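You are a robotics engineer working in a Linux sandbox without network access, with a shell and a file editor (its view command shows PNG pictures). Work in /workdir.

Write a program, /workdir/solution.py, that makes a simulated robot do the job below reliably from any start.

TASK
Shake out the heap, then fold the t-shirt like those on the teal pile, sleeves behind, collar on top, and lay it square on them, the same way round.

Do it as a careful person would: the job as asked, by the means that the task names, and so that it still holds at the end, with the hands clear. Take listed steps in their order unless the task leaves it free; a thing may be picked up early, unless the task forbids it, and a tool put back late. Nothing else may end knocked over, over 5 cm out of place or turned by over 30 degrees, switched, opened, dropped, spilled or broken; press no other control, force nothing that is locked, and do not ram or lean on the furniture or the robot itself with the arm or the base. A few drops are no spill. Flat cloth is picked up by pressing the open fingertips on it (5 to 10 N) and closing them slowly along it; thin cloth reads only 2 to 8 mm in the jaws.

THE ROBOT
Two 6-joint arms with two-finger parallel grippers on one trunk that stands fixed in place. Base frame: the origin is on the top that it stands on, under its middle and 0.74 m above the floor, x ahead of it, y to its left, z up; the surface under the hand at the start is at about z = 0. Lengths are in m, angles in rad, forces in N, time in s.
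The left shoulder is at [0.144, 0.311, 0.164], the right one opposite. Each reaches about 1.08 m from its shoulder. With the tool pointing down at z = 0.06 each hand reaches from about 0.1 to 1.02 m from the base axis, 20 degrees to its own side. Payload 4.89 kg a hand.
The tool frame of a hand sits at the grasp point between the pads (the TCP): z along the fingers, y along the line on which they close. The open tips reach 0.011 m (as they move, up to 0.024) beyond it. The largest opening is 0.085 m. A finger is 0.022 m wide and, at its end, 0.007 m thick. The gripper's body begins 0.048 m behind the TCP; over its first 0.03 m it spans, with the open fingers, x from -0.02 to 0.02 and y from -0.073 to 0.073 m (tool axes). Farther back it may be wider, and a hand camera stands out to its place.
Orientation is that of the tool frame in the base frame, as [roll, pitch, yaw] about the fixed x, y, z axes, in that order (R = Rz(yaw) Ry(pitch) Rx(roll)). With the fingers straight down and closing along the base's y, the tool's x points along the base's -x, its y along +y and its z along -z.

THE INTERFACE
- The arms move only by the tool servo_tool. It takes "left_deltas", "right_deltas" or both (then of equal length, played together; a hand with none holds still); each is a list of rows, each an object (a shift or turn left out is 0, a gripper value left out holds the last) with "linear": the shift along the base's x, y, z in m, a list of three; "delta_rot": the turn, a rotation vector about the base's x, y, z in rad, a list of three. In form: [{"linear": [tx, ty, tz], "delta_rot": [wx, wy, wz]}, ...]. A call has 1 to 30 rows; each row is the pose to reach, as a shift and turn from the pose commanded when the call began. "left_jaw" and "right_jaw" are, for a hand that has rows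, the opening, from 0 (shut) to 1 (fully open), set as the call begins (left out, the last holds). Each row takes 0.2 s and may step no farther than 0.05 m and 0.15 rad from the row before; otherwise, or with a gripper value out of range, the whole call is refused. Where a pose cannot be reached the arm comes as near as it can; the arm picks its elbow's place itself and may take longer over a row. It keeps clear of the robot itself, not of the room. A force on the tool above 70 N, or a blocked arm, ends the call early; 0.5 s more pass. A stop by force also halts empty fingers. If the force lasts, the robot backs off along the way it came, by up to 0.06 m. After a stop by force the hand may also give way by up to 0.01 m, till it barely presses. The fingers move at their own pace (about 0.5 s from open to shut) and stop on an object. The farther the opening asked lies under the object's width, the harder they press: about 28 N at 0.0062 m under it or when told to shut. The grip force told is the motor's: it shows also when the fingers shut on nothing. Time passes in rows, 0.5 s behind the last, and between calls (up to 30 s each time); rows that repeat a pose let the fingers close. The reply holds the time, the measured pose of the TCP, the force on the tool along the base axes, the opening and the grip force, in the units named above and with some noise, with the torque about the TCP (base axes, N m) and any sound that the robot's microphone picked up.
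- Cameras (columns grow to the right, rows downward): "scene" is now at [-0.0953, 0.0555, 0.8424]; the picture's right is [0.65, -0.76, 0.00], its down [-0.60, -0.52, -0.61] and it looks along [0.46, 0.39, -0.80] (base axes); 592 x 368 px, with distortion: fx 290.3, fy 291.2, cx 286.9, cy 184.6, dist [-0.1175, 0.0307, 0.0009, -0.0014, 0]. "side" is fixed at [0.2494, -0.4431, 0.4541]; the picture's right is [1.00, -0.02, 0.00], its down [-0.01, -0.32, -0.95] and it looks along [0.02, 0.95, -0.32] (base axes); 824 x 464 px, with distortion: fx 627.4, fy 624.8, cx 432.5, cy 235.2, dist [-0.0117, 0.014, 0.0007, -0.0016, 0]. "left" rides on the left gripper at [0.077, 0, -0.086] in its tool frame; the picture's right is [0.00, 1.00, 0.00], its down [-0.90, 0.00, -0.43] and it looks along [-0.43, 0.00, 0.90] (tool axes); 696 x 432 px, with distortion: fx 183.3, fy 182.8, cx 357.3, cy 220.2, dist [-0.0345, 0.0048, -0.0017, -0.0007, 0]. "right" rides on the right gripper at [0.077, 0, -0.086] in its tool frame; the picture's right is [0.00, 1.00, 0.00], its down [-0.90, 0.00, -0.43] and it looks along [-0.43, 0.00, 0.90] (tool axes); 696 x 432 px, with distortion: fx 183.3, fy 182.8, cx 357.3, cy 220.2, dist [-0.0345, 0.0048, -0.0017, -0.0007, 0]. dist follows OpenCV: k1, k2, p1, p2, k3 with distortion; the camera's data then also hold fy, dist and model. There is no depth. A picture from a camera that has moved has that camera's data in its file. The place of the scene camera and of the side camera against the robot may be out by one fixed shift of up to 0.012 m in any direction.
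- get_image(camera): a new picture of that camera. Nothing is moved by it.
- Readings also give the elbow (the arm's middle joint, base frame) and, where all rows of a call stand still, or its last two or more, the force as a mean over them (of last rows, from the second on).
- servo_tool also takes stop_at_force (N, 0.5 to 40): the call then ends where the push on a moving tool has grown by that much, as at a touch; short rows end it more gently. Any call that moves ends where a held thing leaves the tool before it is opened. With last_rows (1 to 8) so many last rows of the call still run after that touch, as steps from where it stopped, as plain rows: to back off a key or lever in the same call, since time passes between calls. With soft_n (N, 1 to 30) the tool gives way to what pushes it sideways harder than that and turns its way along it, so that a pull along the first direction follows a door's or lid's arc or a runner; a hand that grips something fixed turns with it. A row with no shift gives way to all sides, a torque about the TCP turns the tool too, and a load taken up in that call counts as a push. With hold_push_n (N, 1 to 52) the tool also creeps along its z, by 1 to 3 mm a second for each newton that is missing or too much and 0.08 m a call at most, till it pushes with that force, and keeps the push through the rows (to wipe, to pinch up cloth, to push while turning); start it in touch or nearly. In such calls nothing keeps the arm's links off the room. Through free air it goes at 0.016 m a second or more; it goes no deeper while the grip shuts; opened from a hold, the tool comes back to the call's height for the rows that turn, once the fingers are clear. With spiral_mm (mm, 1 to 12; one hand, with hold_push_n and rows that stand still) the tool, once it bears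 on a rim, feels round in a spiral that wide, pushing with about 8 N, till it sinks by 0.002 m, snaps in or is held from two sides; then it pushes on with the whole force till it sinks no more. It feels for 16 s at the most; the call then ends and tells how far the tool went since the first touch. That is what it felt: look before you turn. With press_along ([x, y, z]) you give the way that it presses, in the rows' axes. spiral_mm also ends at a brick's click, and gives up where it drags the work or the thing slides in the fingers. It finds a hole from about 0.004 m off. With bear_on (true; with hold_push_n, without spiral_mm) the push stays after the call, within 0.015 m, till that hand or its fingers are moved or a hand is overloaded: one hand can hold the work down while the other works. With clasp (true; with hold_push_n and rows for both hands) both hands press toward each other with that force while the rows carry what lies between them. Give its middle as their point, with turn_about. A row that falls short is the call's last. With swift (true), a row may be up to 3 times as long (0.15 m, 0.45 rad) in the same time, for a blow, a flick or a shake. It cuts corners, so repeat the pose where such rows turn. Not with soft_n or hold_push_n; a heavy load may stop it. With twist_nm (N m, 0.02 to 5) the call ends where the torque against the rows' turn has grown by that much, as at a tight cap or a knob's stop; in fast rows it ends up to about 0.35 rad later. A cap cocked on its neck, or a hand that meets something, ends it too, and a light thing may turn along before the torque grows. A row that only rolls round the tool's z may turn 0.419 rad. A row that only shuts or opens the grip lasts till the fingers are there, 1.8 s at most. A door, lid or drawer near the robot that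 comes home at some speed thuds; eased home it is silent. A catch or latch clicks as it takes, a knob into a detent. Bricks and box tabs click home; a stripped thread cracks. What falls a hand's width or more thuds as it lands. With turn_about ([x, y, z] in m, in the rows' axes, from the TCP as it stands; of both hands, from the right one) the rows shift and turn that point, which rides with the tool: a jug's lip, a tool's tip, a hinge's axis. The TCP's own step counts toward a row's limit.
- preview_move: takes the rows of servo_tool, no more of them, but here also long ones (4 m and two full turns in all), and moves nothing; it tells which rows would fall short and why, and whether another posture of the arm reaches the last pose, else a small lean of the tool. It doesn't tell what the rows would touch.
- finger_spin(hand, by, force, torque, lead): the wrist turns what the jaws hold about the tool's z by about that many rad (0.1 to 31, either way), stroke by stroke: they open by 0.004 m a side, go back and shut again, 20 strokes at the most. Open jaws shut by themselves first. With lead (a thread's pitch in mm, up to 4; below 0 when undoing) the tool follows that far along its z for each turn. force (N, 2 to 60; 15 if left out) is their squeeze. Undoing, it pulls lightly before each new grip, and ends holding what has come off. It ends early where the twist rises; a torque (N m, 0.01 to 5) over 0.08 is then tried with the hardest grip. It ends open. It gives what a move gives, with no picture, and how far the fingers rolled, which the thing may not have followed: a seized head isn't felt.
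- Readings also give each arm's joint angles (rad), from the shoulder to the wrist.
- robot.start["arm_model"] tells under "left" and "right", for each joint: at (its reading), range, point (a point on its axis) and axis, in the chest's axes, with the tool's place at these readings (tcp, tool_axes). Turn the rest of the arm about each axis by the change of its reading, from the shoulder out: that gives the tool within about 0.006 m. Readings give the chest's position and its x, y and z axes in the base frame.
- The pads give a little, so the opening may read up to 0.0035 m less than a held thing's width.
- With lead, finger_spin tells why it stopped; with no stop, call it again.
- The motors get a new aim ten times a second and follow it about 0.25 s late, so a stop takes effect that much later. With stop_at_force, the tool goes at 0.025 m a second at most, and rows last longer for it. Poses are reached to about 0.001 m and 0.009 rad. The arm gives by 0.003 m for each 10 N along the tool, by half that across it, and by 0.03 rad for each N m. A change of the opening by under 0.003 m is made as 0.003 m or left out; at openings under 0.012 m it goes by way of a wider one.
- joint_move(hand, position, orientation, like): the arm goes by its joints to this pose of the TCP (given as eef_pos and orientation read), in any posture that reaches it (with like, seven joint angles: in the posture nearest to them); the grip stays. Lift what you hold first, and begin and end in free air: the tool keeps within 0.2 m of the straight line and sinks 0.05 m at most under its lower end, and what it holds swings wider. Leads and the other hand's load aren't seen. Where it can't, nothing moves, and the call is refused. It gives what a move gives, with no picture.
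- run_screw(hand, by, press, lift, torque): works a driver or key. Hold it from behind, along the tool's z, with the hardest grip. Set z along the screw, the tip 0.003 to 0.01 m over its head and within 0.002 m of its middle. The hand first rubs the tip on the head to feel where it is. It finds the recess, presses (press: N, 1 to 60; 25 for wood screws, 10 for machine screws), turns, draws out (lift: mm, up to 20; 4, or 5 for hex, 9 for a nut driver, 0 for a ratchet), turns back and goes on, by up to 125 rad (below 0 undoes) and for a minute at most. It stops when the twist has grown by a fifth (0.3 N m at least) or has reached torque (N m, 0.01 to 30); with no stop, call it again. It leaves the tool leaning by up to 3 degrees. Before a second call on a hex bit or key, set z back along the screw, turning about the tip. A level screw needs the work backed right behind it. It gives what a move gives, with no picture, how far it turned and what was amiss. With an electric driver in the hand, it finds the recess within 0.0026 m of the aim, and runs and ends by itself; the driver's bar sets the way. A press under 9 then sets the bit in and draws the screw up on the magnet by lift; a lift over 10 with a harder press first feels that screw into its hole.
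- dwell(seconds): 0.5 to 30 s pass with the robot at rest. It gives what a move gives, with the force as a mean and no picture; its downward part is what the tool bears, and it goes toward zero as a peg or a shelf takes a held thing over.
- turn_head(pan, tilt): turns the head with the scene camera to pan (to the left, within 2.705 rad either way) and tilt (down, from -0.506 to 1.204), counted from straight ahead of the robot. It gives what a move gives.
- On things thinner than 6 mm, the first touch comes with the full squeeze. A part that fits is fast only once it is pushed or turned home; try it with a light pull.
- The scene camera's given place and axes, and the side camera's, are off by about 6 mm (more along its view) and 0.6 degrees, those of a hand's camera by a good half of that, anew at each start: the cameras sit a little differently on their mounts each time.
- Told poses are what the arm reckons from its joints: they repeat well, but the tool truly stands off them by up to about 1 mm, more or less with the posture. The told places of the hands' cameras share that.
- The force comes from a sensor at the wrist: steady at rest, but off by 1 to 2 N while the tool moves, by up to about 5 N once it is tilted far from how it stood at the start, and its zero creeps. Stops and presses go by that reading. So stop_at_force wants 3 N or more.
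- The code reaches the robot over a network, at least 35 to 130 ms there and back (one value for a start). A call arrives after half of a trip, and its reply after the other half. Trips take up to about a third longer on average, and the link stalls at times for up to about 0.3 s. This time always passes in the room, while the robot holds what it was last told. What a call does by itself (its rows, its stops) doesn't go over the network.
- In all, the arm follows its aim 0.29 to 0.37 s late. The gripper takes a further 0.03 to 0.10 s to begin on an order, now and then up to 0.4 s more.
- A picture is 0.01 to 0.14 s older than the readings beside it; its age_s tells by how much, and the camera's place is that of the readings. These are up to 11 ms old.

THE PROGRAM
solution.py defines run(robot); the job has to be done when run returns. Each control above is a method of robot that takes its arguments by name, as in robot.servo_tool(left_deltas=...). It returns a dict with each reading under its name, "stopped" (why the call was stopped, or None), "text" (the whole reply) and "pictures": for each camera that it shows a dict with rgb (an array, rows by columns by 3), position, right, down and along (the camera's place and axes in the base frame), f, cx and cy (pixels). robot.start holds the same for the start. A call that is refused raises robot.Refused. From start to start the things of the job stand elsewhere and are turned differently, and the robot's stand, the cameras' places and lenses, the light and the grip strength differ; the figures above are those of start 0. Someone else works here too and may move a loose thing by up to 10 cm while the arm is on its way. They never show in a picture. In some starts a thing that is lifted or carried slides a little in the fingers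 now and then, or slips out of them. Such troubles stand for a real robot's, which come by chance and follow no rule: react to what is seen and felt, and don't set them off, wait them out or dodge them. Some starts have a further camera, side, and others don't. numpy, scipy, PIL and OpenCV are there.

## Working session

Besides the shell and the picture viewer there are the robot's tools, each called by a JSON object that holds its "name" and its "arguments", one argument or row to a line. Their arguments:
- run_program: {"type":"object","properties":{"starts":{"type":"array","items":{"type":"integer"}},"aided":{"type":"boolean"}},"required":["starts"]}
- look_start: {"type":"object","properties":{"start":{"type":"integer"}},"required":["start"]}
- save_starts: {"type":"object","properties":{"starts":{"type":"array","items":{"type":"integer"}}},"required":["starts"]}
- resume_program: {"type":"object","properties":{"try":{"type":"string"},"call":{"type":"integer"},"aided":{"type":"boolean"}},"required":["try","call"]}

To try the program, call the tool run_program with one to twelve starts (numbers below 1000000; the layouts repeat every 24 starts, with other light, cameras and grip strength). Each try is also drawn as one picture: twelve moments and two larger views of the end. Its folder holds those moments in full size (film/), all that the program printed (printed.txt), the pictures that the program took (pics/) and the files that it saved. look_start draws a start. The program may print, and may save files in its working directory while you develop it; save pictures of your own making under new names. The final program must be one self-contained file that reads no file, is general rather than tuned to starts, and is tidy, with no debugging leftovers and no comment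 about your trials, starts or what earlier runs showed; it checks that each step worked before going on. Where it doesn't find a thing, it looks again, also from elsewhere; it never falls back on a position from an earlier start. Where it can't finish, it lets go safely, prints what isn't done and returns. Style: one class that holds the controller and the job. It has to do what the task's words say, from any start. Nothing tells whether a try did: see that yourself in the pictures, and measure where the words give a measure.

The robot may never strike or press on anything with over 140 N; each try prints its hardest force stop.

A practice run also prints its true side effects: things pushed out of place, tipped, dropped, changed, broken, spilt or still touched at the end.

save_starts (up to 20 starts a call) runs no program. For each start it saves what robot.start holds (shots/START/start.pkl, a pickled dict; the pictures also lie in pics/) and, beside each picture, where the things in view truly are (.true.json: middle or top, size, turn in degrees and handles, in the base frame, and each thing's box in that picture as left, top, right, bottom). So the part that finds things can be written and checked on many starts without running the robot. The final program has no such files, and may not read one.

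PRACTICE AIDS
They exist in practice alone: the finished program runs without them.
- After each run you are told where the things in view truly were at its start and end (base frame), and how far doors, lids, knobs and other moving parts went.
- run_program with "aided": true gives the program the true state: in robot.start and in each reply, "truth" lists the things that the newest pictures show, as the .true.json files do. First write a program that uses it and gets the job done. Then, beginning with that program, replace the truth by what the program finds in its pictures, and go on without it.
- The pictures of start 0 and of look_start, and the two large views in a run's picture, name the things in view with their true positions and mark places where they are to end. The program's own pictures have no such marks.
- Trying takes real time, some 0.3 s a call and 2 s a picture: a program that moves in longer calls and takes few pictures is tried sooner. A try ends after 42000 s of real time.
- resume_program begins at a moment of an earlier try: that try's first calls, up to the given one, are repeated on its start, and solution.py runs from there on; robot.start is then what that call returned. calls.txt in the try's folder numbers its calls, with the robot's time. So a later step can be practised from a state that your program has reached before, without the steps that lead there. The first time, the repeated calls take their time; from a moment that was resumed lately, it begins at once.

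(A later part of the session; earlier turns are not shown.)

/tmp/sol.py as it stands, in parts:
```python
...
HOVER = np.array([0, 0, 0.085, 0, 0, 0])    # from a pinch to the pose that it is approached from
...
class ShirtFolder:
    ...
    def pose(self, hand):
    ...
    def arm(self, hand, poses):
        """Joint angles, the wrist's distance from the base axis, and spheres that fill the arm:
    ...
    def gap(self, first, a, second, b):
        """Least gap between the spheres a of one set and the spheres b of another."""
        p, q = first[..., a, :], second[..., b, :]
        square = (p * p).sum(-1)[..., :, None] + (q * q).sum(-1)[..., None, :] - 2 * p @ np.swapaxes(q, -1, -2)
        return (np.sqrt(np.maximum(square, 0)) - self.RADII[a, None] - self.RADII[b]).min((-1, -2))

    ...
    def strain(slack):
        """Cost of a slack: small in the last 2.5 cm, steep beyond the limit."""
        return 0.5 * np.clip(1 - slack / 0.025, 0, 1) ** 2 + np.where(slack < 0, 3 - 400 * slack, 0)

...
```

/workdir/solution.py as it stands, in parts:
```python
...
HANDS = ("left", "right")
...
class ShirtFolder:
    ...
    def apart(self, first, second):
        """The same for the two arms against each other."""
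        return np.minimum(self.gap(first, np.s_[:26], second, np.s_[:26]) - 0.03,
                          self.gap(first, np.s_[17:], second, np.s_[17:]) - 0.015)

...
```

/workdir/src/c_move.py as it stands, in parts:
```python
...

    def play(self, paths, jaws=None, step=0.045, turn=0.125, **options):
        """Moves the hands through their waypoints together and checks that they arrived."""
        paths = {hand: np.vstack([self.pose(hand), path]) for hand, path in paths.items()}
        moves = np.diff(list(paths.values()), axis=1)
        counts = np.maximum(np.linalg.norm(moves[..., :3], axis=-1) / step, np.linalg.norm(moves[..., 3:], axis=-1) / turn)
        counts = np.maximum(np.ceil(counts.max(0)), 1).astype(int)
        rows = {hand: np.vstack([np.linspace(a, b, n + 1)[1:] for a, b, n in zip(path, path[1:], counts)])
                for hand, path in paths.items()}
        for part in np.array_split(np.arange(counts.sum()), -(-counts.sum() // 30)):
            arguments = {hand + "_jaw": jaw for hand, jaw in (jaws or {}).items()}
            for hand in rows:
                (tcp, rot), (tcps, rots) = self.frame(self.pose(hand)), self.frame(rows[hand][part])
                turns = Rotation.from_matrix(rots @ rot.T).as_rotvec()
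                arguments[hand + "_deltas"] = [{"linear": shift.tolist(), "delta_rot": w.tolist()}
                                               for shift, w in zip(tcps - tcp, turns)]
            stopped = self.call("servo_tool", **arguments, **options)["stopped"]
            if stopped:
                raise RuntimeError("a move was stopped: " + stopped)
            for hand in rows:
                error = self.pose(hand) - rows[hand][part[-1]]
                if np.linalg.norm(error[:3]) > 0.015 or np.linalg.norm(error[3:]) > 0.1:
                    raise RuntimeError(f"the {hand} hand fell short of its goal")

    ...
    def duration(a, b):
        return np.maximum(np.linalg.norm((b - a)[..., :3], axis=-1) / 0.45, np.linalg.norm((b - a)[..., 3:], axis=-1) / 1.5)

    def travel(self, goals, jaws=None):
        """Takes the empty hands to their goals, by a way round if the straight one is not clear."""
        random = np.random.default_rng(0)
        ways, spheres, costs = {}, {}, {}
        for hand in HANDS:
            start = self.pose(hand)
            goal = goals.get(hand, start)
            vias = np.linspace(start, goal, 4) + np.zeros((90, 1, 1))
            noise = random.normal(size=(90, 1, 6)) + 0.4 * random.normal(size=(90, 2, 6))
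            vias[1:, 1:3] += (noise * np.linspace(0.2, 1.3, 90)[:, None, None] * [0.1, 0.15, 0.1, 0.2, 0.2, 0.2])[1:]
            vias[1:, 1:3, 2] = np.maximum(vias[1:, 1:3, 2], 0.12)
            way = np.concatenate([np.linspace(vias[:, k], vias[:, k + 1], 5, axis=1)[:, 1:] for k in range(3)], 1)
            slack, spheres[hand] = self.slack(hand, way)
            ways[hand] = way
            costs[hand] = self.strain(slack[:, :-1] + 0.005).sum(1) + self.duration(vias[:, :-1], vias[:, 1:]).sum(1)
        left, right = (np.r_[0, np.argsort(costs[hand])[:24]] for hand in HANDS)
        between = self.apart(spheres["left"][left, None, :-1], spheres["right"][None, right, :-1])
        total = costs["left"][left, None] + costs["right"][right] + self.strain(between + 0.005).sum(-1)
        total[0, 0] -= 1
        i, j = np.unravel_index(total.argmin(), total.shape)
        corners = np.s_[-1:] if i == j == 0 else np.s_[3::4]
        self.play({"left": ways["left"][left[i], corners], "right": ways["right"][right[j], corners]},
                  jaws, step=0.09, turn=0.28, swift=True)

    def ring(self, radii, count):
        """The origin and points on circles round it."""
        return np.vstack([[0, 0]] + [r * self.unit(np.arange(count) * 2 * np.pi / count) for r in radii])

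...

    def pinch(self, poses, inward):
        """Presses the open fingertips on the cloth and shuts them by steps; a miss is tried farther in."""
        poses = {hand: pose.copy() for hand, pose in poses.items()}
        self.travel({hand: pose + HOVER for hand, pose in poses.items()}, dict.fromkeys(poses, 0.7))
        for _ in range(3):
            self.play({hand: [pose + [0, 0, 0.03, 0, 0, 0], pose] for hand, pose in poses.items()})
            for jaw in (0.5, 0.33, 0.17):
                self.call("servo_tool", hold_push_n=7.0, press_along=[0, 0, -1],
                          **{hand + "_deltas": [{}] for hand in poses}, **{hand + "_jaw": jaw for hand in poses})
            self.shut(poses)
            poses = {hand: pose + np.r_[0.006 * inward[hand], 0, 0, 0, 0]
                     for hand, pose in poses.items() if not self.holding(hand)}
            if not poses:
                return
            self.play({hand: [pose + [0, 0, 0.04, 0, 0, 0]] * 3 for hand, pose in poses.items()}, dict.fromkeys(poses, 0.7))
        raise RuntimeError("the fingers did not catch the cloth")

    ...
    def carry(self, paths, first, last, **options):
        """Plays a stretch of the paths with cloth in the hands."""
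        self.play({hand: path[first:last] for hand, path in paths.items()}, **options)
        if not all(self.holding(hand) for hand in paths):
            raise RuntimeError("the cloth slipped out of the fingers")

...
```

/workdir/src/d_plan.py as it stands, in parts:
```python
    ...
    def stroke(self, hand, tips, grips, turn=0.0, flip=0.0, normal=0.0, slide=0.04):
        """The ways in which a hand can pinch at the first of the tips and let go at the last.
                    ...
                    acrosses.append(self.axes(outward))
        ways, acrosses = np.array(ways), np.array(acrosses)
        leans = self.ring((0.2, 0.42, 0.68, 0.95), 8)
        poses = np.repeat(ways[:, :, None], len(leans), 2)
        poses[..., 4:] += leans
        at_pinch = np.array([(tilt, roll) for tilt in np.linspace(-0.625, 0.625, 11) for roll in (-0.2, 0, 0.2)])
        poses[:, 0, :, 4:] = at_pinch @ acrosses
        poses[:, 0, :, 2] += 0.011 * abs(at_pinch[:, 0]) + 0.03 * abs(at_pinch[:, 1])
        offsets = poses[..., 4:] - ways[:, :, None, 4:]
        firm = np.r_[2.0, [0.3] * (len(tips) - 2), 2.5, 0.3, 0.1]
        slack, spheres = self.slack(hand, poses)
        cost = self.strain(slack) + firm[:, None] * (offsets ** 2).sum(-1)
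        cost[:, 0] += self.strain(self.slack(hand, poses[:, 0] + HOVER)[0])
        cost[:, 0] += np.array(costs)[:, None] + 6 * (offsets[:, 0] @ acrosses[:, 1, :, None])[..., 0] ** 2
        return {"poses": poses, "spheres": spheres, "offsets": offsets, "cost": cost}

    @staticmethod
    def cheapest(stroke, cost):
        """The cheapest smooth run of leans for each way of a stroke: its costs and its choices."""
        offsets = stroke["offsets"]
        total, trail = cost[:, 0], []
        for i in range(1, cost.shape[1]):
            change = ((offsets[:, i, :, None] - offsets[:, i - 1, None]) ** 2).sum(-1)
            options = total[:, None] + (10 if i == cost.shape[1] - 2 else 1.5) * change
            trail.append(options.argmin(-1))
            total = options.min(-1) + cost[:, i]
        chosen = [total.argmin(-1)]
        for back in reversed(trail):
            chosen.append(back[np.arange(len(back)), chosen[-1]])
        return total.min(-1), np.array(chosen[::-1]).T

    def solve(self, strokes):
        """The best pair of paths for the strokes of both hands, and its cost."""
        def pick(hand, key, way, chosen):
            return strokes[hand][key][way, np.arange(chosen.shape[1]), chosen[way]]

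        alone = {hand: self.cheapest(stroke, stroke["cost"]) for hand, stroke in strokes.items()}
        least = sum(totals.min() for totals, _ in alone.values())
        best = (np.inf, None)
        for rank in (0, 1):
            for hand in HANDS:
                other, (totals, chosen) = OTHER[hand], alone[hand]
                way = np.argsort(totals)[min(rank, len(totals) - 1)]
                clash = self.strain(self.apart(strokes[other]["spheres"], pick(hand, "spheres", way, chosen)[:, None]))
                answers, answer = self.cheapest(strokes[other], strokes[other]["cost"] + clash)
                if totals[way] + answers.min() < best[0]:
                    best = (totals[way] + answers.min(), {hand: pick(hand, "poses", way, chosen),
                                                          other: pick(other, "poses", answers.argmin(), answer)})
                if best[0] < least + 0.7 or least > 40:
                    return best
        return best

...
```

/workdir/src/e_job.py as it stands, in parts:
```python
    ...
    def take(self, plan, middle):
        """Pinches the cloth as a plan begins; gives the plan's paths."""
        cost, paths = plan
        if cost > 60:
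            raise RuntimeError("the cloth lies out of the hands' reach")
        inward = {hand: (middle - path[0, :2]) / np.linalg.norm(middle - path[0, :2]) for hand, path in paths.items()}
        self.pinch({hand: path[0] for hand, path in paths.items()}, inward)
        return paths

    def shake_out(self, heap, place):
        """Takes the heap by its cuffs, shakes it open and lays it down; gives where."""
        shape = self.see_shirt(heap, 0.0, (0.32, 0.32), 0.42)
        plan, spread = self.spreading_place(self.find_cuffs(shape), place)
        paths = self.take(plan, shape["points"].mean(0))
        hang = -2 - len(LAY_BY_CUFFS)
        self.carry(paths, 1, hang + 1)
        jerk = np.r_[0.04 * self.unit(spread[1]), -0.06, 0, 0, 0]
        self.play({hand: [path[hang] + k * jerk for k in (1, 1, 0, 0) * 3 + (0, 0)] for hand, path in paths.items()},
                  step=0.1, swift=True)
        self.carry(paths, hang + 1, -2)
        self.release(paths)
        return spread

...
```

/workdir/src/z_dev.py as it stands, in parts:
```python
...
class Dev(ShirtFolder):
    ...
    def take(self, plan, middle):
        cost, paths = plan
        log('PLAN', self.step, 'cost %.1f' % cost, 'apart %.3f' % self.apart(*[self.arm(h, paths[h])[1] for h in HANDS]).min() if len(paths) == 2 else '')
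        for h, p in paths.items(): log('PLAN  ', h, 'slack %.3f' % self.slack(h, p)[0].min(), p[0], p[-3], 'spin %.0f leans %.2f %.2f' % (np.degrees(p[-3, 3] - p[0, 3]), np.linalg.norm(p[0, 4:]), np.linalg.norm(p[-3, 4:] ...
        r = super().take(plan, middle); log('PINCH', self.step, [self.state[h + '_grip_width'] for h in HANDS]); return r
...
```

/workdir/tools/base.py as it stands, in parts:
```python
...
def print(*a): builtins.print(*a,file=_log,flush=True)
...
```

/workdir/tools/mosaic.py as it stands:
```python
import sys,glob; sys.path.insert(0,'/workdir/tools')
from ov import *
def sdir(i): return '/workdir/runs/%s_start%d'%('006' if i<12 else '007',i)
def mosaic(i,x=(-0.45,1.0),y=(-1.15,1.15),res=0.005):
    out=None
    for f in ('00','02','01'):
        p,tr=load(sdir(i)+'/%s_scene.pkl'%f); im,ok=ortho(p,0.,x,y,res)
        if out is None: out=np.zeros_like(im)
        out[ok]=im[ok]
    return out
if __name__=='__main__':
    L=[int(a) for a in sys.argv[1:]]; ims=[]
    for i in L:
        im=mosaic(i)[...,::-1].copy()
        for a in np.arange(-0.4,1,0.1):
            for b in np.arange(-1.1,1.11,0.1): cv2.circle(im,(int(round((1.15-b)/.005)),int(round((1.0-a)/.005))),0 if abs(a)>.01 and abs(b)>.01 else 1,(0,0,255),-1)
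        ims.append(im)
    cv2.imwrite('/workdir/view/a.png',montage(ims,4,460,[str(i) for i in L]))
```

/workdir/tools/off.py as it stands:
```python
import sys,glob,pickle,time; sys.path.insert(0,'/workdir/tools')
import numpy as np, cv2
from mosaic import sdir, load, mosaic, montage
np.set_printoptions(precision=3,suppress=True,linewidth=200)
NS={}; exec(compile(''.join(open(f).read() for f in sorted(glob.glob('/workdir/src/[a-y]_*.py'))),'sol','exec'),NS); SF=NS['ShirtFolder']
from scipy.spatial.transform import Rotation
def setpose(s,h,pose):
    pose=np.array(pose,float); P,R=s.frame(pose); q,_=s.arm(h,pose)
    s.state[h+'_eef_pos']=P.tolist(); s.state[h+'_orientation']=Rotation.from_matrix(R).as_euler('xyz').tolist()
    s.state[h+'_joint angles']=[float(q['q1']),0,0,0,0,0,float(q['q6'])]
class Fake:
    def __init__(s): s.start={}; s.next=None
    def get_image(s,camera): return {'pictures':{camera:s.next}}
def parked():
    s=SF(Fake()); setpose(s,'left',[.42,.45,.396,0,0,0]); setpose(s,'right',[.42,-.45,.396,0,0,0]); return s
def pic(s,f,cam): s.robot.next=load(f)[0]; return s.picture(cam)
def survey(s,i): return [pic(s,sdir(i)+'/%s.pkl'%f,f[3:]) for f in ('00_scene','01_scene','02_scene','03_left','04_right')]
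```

```bash
cd /workdir; python3 - <<'E'
p='src/d_plan.py'; s=open(p).read()
old=s[s.index("        offsets = poses[..., 4:] - ways[:, :, None, 4:]"):s.index("    def solve(self, strokes):")]
new='''        offsets = poses[..., 4:] - ways[:, :, None, 4:]
        cost = np.r_[2.0, [0.3] * (len(tips) - 2), 2.5, 0.3, 0.1][:, None] * (offsets ** 2).sum(-1)
        cost[:, 0] += np.array(costs)[:, None] + 6 * (offsets[:, 0] @ acrosses[:, 1, :, None])[..., 0] ** 2
        return self.choices(hand, np.concatenate([poses[:, :1] + HOVER, poses], 1), np.concatenate([offsets[:, :1], offsets], 1),
                            np.concatenate([0 * cost[:, :1], cost], 1), np.r_[20, [1.5] * (len(tips) - 1), 10, 1.5])

    def choices(self, hand, poses, offsets, cost, stiffness):
        """Poses by way, waypoint and lean, with what each costs and what a change of lean costs."""
        slack, spheres = self.slack(hand, poses)
        return {"poses": poses, "spheres": spheres, "offsets": offsets, "cost": cost + self.strain(slack), "stiffness": stiffness}

    def ease(self, paths):
        """Fills paths in by short steps, leaning the hands a little more where that keeps them clear."""
        leans, strokes = self.ring((0.05, 0.11, 0.19, 0.3), 8), {}
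        for hand, rows in self.fill(paths, 0.045, 0.1).items():
            offsets = np.zeros((1, len(rows), 1, 1)) + leans
            cost = np.r_[100, [2] * (len(rows) - 2), 100][:, None] * (offsets ** 2).sum(-1)
            strokes[hand] = self.choices(hand, rows[:, None] + np.pad(offsets, [(0, 0)] * 3 + [(4, 0)]), offsets, cost, [60] * len(rows))
        return self.solve(strokes)[1]

    @staticmethod
    def cheapest(stroke, cost):
        """The cheapest smooth run of leans for each way of a stroke: its costs and its choices."""
        offsets = stroke["offsets"]
        total, trail = cost[:, 0], []
        for i in range(1, cost.shape[1]):
            change = ((offsets[:, i, :, None] - offsets[:, i - 1, None]) ** 2).sum(-1)
            options = total[:, None] + stroke["stiffness"][i - 1] * change
            trail.append(options.argmin(-1))
            total = options.min(-1) + cost[:, i]
        chosen = [total.argmin(-1)]
        for back in reversed(trail):
            chosen.append(back[np.arange(len(back)), chosen[-1]])
        return total.min(-1), np.array(chosen[::-1]).T

'''
s=s.replace(old,new); open(p,'w').write(s)
p='src/c_move.py'; s=open(p).read()
old=s[s.index("    def play(self"):s.index("            arguments = {hand + \"_jaw\"")]
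new='''    def fill(self, paths, step, turn):
        """Rows from where the hands are through their waypoints, in step with each other."""
        paths = {hand: np.vstack([self.pose(hand), path]) for hand, path in paths.items()}
        moves = np.diff(list(paths.values()), axis=1)
        counts = np.maximum(np.linalg.norm(moves[..., :3], axis=-1) / step, np.linalg.norm(moves[..., 3:], axis=-1) / turn)
        counts = np.maximum(np.ceil(counts.max(0)), 1).astype(int)
        return {hand: np.vstack([np.linspace(a, b, n + 1)[1:] for a, b, n in zip(path, path[1:], counts)])
                for hand, path in paths.items()}

    def play(self, paths, jaws=None, step=0.046, turn=0.14, **options):
        """Moves the hands through their waypoints together and checks that they arrived."""
        rows = self.fill(paths, step, turn)
        count = max(map(len, rows.values()))
        for part in np.array_split(np.arange(count), -(-count // 30)):
'''
s=s.replace(old,new)
s=s.replace('''    def pinch(self, poses, inward):
        """Presses the open fingertips on the cloth and shuts them by steps; a miss is tried farther in."""
        poses = {hand: pose.copy() for hand, pose in poses.items()}
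        self.travel({hand: pose + HOVER for hand, pose in poses.items()}, dict.fromkeys(poses, 0.7))
''','''    def pinch(self, poses, inward):
        """Presses the open fingertips on the cloth and shuts them by steps; a miss is tried farther in."""
''')
s=s.replace("self.play({hand: path[first:last] for hand, path in paths.items()}, **options)","self.play(self.ease({hand: path[first:last] for hand, path in paths.items()}), **options)")
open(p,'w').write(s)
p='src/e_job.py'; s=open(p).read()
s=s.replace("""        self.pinch({hand: path[0] for hand, path in paths.items()}, inward)
        return paths""","""        self.travel({hand: path[0] for hand, path in paths.items()}, dict.fromkeys(paths, 0.7))
        self.pinch({hand: path[1] for hand, path in paths.items()}, inward)
        return paths""")
s=s.replace("self.carry(paths, 1,","self.carry(paths, 2,")
open(p,'w').write(s)
p='src/z_dev.py'; s=open(p).read()
s=s.replace("p[0]","p[1]").replace("p[0, 3]","p[1, 3]").replace("p[0, 4:]","p[1, 4:]")
open(p,'w').write(s)
E
(tools/py tools/mock.py 2 10 11 12 17 20 > /tmp/m1.txt 2>&1 &) ; tools/py tools/mock.py 0 1 3 13 22 5; sleep 5; cat /tmp/m1.txt;  for i in 1 13 22 3; do echo == $i; grep -B1 -A1 NEG /tmp/mock_start$i/log.txt | cut -c1-250; done
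```

```text
0 t 134.2 cpu 11 released 6 {}
1 t 133.6 cpu 12 released 6 {('stack', 'work'): -0.009}
3 t 128.8 cpu 10 released 6 {}
13 t 126.2 cpu 10 released 6 {('fold_sides', 'free'): -0.005}
22 t 131.0 cpu 11 released 6 {('fold_sides', 'free'): -0.053}
5 t 135.0 cpu 11 released 6 {}
2 t 130.4 cpu 11 released 6 {}
10 t 129.0 cpu 11 released 6 {}
11 t 133.6 cpu 10 released 6 {}
12 t 128.2 cpu 10 released 6 {}
17 t 134.2 cpu 10 released 6 {}
20 t 130.4 cpu 12 released 6 {}
== 1
    servo_tool 24 t 122.8 real 0 L [-0.036 -0.125  0.29  -1.418  0.464 -0.069] [0.0, 0.0, 0.0] 0.004 R [-0.016 -0.258  0.29   1.723 -0.452 -0.167] [0.0, 0.0, 0.0] 0.004 
NEG apart [ 0.014  0.019  0.023  0.027  0.032  0.024  0.021  0.017  0.009  0.001 -0.004 -0.008 -0.009 -0.008 -0.002  0.006]
    servo_tool 16 t 126.6 real 0 L [ 0.061 -0.11   0.163 -1.418 -0.012  0.408] [0.0, 0.0, 0.0] 0.004 R [ 0.082 -0.243  0.163  1.723  0.441  0.313] [0.0, 0.0, 0.0] 0.004 
== 13
== 22
PLAN   left slack 0.015 [ 0.095 -0.16   0.011 -2.093  0.125  0.217] [ 0.135 -0.09   0.02  -2.093  0.399  0.693] spin 0 leans 0.25 0.80
NEG right [-0.039 -0.053  0.01   0.06   0.112  0.117  0.104  0.073  0.049] [ 0.205 -0.225  0.121  0.653 -0.161  0.263]
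    servo_tool 9 t 61.8 real 0 L [ 0.095 -0.16   0.096 -2.093  0.125  0.217] [0.0, 0.0, 0.0] 0.0595 R [ 0.31  -0.398  0.097  1.749  0.066 -0.369] [0.0, 0.0, 0.0] 0.0595 
== 3
```

```bash
cd /workdir; grep -B6 NEG /tmp/mock_start22/log.txt | cut -c1-250; cat > /tmp/t.py <<'E'
from off import *
s=parked()
q,sp=s.arm('right',np.array([0.205,-0.225,0.121,0.653,-0.161,0.263])); print(q)
r=s.RADII; part=np.s_
print(s.gap(sp, part[17:], sp, part[:2]) - 0.025, s.gap(sp, part[17:], sp, part[2:6]) - 0.07, s.gap(sp, part[13:17], sp, part[:6]) - 0.034)
E
tools/py /tmp/t.py
```

```text
STEP fold_sides 57.8 ((array([ 0.34, -0.14]), np.float64(2.6179938779914878)),)
    servo_tool 5 t 59.4 real 0 L [ 0.395 -0.125  0.374 -0.5    0.35   0.   ] [0.0, 0.0, 0.0] 0.085 R [ 0.062 -0.165  0.124  0.262 -0.431  0.064] [0.0, 0.0, 0.0] 0.02975 
FLAT (array([ 0.339, -0.14 ]), np.float64(2.6193134000936884), np.float64(0.44269125876770077), np.float64(0.31728884020321185))
PLAN fold_sides cost 1.7 apart 0.016
PLAN   right slack 0.018 [ 0.31  -0.398  0.012  1.749  0.066 -0.369] [ 0.441 -0.157  0.025  0.349  0.846  0.307] spin -80 leans 0.37 0.90
PLAN   left slack 0.015 [ 0.095 -0.16   0.011 -2.093  0.125  0.217] [ 0.135 -0.09   0.02  -2.093  0.399  0.693] spin 0 leans 0.25 0.80
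NEG right [-0.039 -0.053  0.01   0.06   0.112  0.117  0.104  0.073  0.049] [ 0.205 -0.225  0.121  0.653 -0.161  0.263]
{'q1': np.float64(0.7062217760648233), 'q2': np.float64(-0.5198548957368972), 'q3': np.float64(2.4928061374800885), 'q5': np.float64(1.2663400788840782), 'q6': np.float64(0.06085299319542781), 'radius': np.float64(0.28319117055522924), 'stretch': np.float64(0.2622772901907888)}
0.06691226694993127 0.061945429685161923 0.09808760759896754
```

```bash
cd /workdir; python3 - <<'E'
p='src/c_move.py'; s=open(p).read()
old=s[s.index("    def travel(self"):s.index("    def ring(self")]
new='''    def travel(self, goals, jaws=None):
        """Takes the empty hands to their goals, by a way round if the straight one is not clear."""
        random = np.random.default_rng(0)
        best = {hand: np.linspace(self.pose(hand), goals.get(hand, self.pose(hand)), 4) for hand in HANDS}
        spread = np.linspace(0, 1.3, 90)[:, None, None] * [0.1, 0.15, 0.1, 0.2, 0.2, 0.2]
        for _ in range(6):
            vias, spheres, strains, times = {}, {}, {}, {}
            for hand in HANDS:
                via = vias[hand] = best[hand] + np.zeros((90, 1, 1))
                via[:, 1:3] += spread * (0.8 * random.normal(size=(90, 1, 6)) + 0.6 * random.normal(size=(90, 2, 6)))
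                via[1:, 1:3, 2] = np.maximum(via[1:, 1:3, 2], 0.11)
                way = np.concatenate([np.linspace(via[:, k], via[:, k + 1], 6, axis=1)[:, 1:] for k in range(3)], 1)
                slack, spheres[hand] = self.slack(hand, way[:, :-1])
                strains[hand] = self.strain(slack + 0.005).sum(1)
                times[hand] = 2 * self.duration(via[:, :-1], via[:, 1:]).sum(1)
            left, right = (np.r_[0, np.argsort(strains[hand] + times[hand])[:20]] for hand in HANDS)
            strain = (strains["left"][left, None] + strains["right"][right]
                      + self.strain(self.apart(spheres["left"][left, None], spheres["right"][None, right]) + 0.005).sum(-1))
            if strain[0, 0] < 1.5:
                break
            i, j = np.unravel_index((strain + times["left"][left, None] + times["right"][right]).argmin(), strain.shape)
            best = {"left": vias["left"][left[i]], "right": vias["right"][right[j]]}
        self.play({hand: via[1:] for hand, via in best.items()}, jaws, step=0.09, turn=0.28, swift=True)

'''
s=s.replace(old,new); open(p,'w').write(s)
E
(tools/py tools/mock.py 2 10 11 12 17 20 > /tmp/m1.txt 2>&1 &) ; tools/py tools/mock.py 0 1 3 13 22 5; sleep 5; cat /tmp/m1.txt;  for i in 1 13 22 3; do echo == $i; grep -B1 -A1 NEG /tmp/mock_start$i/log.txt | cut -c1-250; done; cat src/*.py > solution.py
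```

```text
0 t 135.6 cpu 13 released 6 {}
1 t 136.4 cpu 13 released 6 {('stack', 'work'): -0.009}
3 t 130.4 cpu 12 released 6 {}
13 t 128.0 cpu 12 released 6 {('fold_sides', 'free'): -0.005}
22 t 133.4 cpu 11 released 6 {}
5 t 137.4 cpu 12 released 6 {}
2 t 132.4 cpu 11 released 6 {}
10 t 130.6 cpu 12 released 6 {}
11 t 136.2 cpu 12 released 6 {}
12 t 131.0 cpu 11 released 6 {}
17 t 137.6 cpu 10 released 6 {}
20 t 133.6 cpu 12 released 6 {}
== 1
    servo_tool 24 t 125.6 real 0 L [-0.036 -0.125  0.29  -1.418  0.464 -0.069] [0.0, 0.0, 0.0] 0.004 R [-0.016 -0.258  0.29   1.723 -0.452 -0.167] [0.0, 0.0, 0.0] 0.004 
NEG apart [ 0.014  0.019  0.023  0.027  0.032  0.024  0.021  0.017  0.009  0.001 -0.004 -0.008 -0.009 -0.008 -0.002  0.006]
    servo_tool 16 t 129.4 real 0 L [ 0.061 -0.11   0.163 -1.418 -0.012  0.408] [0.0, 0.0, 0.0] 0.004 R [ 0.082 -0.243  0.163  1.723  0.441  0.313] [0.0, 0.0, 0.0] 0.004 
== 13
== 22
== 3
```

{"name": "run_program", "arguments": {
  "starts": [2,10,11,12,17,20,0,1,3,13,22,5]
}}

```text
start 2: the program ran to its end; ended at 170 s after 93 calls; force stops 0; side effects: snow tee is still touched; picture: runs/021_start2/film.png
truly, at the start (base frame, m): snowflake t-shirt middle [0.294, 0.233, 0.032], its own corners (two of the hem, then the upper outer ends) [[0.22, 0.261, 0.001], [0.29, 0.239, 0.001], [0.3, 0.123, 0.001], [0.275, 0.326, 0.001]], the middle of its top edge [0.362, 0.179, 0.005], 21% lying open; mailer leaflet middle [0.619, 0.88, 0.113], turned -90.0 degrees
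truly, at the end (base frame, m): snowflake t-shirt middle [0.298, 0.102, 0.012], its own corners (two of the hem, then the upper outer ends) [[0.465, 0.243, 0.031], [0.419, 0.168, 0.014], [0.219, 0.071, 0.033], [0.236, 0.051, 0.013]], the middle of its top edge [0.13, 0.013, 0.004], 36% lying open; folded teal t-shirt middle [0.113, -0.21, 0.031], turned -97.0 degrees; folded teal t-shirt middle [0.12, -0.216, 0.01], turned -98.0 degrees
Not done: the fingers did not catch the cloth

start 10: the program ran to its end; ended at 43 s after 27 calls; force stops 0; side effects: none; picture: runs/021_start10/film.png
truly, at the start (base frame, m): snowflake t-shirt middle [0.307, 0.222, 0.032], its own corners (two of the hem, then the upper outer ends) [[0.229, 0.207, 0.001], [0.3, 0.224, 0.001], [0.369, 0.13, 0.001], [0.242, 0.291, 0.001]], the middle of its top edge [0.393, 0.21, 0.005], 21% lying open; mailer leaflet middle [0.619, 0.88, 0.113], turned -90.0 degrees
truly, at the end (base frame, m): snowflake t-shirt middle [0.318, -0.203, 0.024], its own corners (two of the hem, then the upper outer ends) [[0.237, -0.214, 0.001], [0.23, -0.177, 0.012], [0.247, -0.244, 0.045], [0.424, -0.266, 0.007]], the middle of its top edge [0.252, -0.218, 0.02], 23% lying open
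Not done: a move was stopped: stopped in row 4 (left hand): the held thing left the tool; the commanded pose is now the measured one

start 11: the program ran to its end; ended at 77 s after 40 calls; force stops 0; side effects: none; picture: runs/021_start11/film.png
truly, at the start (base frame, m): snowflake t-shirt middle [0.319, 0.317, 0.032], its own corners (two of the hem, then the upper outer ends) [[0.242, 0.296, 0.001], [0.312, 0.319, 0.001], [0.387, 0.23, 0.001], [0.25, 0.381, 0.001]], the middle of its top edge [0.406, 0.311, 0.005], 20% lying open
truly, at the end (base frame, m): snowflake t-shirt middle [0.209, 0.069, 0.025], its own corners (two of the hem, then the upper outer ends) [[0.167, -0.025, 0.002], [0.296, 0.013, 0.006], [0.251, 0.128, 0.001], [0.163, 0.155, 0.008]], the middle of its top edge [0.145, 0.018, 0.001], 25% lying open
Not done: a move was stopped: stopped in row 4 (left hand): the held thing left the tool; the commanded pose is now the measured one

start 12: the program ran to its end; ended at 42 s after 24 calls; force stops 0; side effects: none; picture: runs/021_start12/film.png
truly, at the start (base frame, m): snowflake t-shirt middle [0.321, 0.225, 0.032], its own corners (two of the hem, then the upper outer ends) [[0.242, 0.224, 0.001], [0.315, 0.229, 0.001], [0.366, 0.124, 0.001], [0.27, 0.305, 0.001]], the middle of its top edge [0.404, 0.198, 0.005], 21% lying open
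truly, at the end (base frame, m): snowflake t-shirt middle [0.333, -0.211, 0.028], its own corners (two of the hem, then the upper outer ends) [[0.342, -0.329, 0.002], [0.231, -0.235, 0.002], [0.352, -0.31, 0.016], [0.407, -0.219, 0.008]], the middle of its top edge [0.338, -0.258, 0.024], 20% lying open
Not done: a move was stopped: stopped in row 18 (left hand): the held thing left the tool; the commanded pose is now the measured one

start 17: the program ran to its end; ended at 119 s after 62 calls; force stops 0; side effects: none; picture: runs/021_start17/film.png
truly, at the start (base frame, m): snowflake t-shirt middle [0.28, 0.212, 0.032], its own corners (two of the hem, then the upper outer ends) [[0.203, 0.23, 0.001], [0.275, 0.217, 0.001], [0.3, 0.104, 0.001], [0.249, 0.301, 0.001]], the middle of its top edge [0.355, 0.166, 0.005], 21% lying open
truly, at the end (base frame, m): snowflake t-shirt middle [0.388, -0.036, 0.008], its own corners (two of the hem, then the upper outer ends) [[0.589, 0.062, 0.019], [0.576, -0.129, 0.026], [0.268, -0.117, 0.009], [0.305, -0.1, 0.036]], the middle of its top edge [0.192, -0.003, 0.002], 61% lying open; folded teal t-shirt middle [0.104, -0.204, 0.031], turned -93.0 degrees; folded teal t-shirt middle [0.112, -0.206, 0.01], turned -94.0 degrees
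Not done: the left hand fell short of its goal

start 20: the program ran to its end; ended at 201 s after 105 calls; force stops 0; side effects: none; picture: runs/021_start20/film.png
truly, at the start (base frame, m): snowflake t-shirt middle [0.339, 0.298, 0.032], its own corners (two of the hem, then the upper outer ends) [[0.26, 0.29, 0.001], [0.333, 0.301, 0.001], [0.393, 0.201, 0.001], [0.281, 0.372, 0.001]], the middle of its top edge [0.424, 0.278, 0.005], 21% lying open; mailer leaflet middle [0.618, 0.88, 0.113], turned -90.0 degrees
truly, at the end (base frame, m): snowflake t-shirt middle [0.1, -0.143, 0.05], its own corners (two of the hem, then the upper outer ends) [[0.21, -0.157, 0.046], [0.166, -0.301, 0.057], [0.082, -0.046, 0.042], [0.174, -0.103, 0.04]], the middle of its top edge [0.119, -0.002, 0.006], 34% lying open; folded teal t-shirt middle [0.125, -0.197, 0.031], turned -115.0 degrees; folded teal t-shirt middle [0.13, -0.194, 0.01], turned -116.0 degrees

start 0: the program ran to its end; ended at 44 s after 24 calls; force stops 0; side effects: none; picture: runs/021_start0/film.png
truly, at the start (base frame, m): snowflake t-shirt middle [0.263, 0.258, 0.032], its own corners (two of the hem, then the upper outer ends) [[0.184, 0.251, 0.001], [0.256, 0.262, 0.001], [0.316, 0.162, 0.001], [0.205, 0.333, 0.001]], the middle of its top edge [0.347, 0.239, 0.005], 21% lying open; mailer leaflet middle [0.569, 0.83, 0.113], turned -90.0 degrees
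truly, at the end (base frame, m): snowflake t-shirt middle [0.333, -0.274, 0.033], its own corners (two of the hem, then the upper outer ends) [[0.373, -0.399, 0.002], [0.22, -0.285, 0.002], [0.328, -0.381, 0.016], [0.384, -0.297, 0.005]], the middle of its top edge [0.303, -0.297, 0.027], 19% lying open
Not done: a move was stopped: stopped in row 20 (left hand): the held thing left the tool; the commanded pose is now the measured one

start 1: the program ran to its end; ended at 48 s after 27 calls; force stops 0; side effects: none; picture: runs/021_start1/film.png
truly, at the start (base frame, m): snowflake t-shirt middle [0.269, 0.269, 0.032], its own corners (two of the hem, then the upper outer ends) [[0.191, 0.254, 0.001], [0.262, 0.271, 0.001], [0.33, 0.177, 0.001], [0.205, 0.338, 0.001]], the middle of its top edge [0.355, 0.256, 0.005], 21% lying open; mailer leaflet middle [0.569, 0.83, 0.113], turned -90.0 degrees
truly, at the end (base frame, m): snowflake t-shirt middle [0.082, 0.113, 0.029], its own corners (two of the hem, then the upper outer ends) [[0.129, 0.217, 0.006], [-0.003, 0.093, 0.002], [0.136, 0.046, 0.001], [0.088, 0.169, 0.037]], the middle of its top edge [0.085, 0.165, 0.006], 20% lying open
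Not done: a move was stopped: stopped in row 4 (right hand): the held thing left the tool; the commanded pose is now the measured one

start 3: the program ran to its end; ended at 88 s after 48 calls; force stops 0; side effects: snow pile was pushed out of place; snow pile was pushed out of place; picture: runs/021_start3/film.png
truly, at the start (base frame, m): snowflake t-shirt middle [0.278, -0.302, 0.032], its own corners (two of the hem, then the upper outer ends) [[0.353, -0.33, 0.001], [0.283, -0.308, 0.001], [0.273, -0.192, 0.001], [0.297, -0.395, 0.001]], the middle of its top edge [0.211, -0.247, 0.005], 20% lying open; folded teal t-shirt middle [0.386, 0.198, 0.031], turned 81.0 degrees; folded teal t-shirt middle [0.379, 0.205, 0.01], turned 80.0 degrees
truly, at the end (base frame, m): snowflake t-shirt middle [0.227, 0.013, 0.006], its own corners (two of the hem, then the upper outer ends) [[0.03, -0.186, 0.012], [0.289, -0.051, 0.02], [0.237, 0.255, 0.007], [0.343, -0.175, 0.001]], the middle of its top edge [0.37, 0.08, 0.002], 62% lying open
Not done: the cloth lies out of the hands' reach

start 13: the program ran to its end; ended at 43 s after 24 calls; force stops 0; side effects: none; picture: runs/021_start13/film.png
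truly, at the start (base frame, m): snowflake t-shirt middle [0.231, -0.241, 0.032], its own corners (two of the hem, then the upper outer ends) [[0.305, -0.271, 0.001], [0.236, -0.247, 0.001], [0.228, -0.131, 0.001], [0.249, -0.334, 0.001]], the middle of its top edge [0.165, -0.185, 0.005], 21% lying open; folded teal t-shirt middle [0.416, 0.19, 0.031], turned 87.0 degrees; folded teal t-shirt middle [0.408, 0.192, 0.01], turned 85.0 degrees
truly, at the end (base frame, m): snowflake t-shirt middle [0.55, -0.089, 0.023], its own corners (two of the hem, then the upper outer ends) [[0.588, 0.052, -0.057], [0.582, -0.017, 0.011], [0.593, 0.006, 0.014], [0.503, -0.057, 0.001]], the middle of its top edge [0.508, -0.064, 0.028], 17% lying open
Not done: a move was stopped: stopped in row 17 (right hand): the held thing left the tool; the commanded pose is now the measured one

start 22: the program ran to its end; ended at 48 s after 24 calls; force stops 0; side effects: none; picture: runs/021_start22/film.png
truly, at the start (base frame, m): snowflake t-shirt middle [0.155, -0.236, 0.031], its own corners (two of the hem, then the upper outer ends) [[0.23, -0.213, 0.001], [0.161, -0.237, 0.001], [0.084, -0.149, 0.001], [0.225, -0.298, 0.001]], the middle of its top edge [0.067, -0.231, 0.005], 20% lying open; folded teal t-shirt middle [0.388, 0.197, 0.031], turned 73.0 degrees; folded teal t-shirt middle [0.382, 0.199, 0.01], turned 71.0 degrees
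truly, at the end (base frame, m): snowflake t-shirt middle [0.472, 0.029, 0.028], its own corners (two of the hem, then the upper outer ends) [[0.469, 0.078, 0.002], [0.556, 0.034, 0.03], [0.554, 0.088, 0.009], [0.408, 0.025, 0.001]], the middle of its top edge [0.459, 0.05, 0.03], 18% lying open; folded teal t-shirt middle [0.388, 0.197, 0.031], turned 73.0 degrees; folded teal t-shirt middle [0.382, 0.199, 0.01], turned 71.0 degrees
Not done: a move was stopped: stopped in row 20 (right hand): the held thing left the tool; the commanded pose is now the measured one

start 5: the program ran to its end; ended at 53 s after 32 calls; force stops 0; side effects: none; picture: runs/021_start5/film.png
truly, at the start (base frame, m): snowflake t-shirt middle [0.477, -0.385, 0.032], its own corners (two of the hem, then the upper outer ends) [[0.529, -0.324, 0.002], [0.484, -0.382, 0.001], [0.372, -0.351, 0.001], [0.571, -0.399, 0.001]], the middle of its top edge [0.402, -0.429, 0.005], 21% lying open; folded teal t-shirt middle [0.327, 0.027, 0.031], turned 124.0 degrees; folded teal t-shirt middle [0.319, 0.026, 0.01], turned 123.0 degrees
truly, at the end (base frame, m): snowflake t-shirt middle [0.467, -0.393, 0.011], its own corners (two of the hem, then the upper outer ends) [[0.696, -0.341, 0.002], [0.447, -0.144, 0.007], [0.314, -0.431, 0.001], [0.525, -0.591, 0.018]], the middle of its top edge [0.461, -0.367, 0.002], 62% lying open; folded teal t-shirt middle [0.327, 0.027, 0.031], turned 124.0 degrees; folded teal t-shirt middle [0.319, 0.026, 0.01], turned 123.0 degrees
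Not done: the cloth lies out of the hands' reach
```

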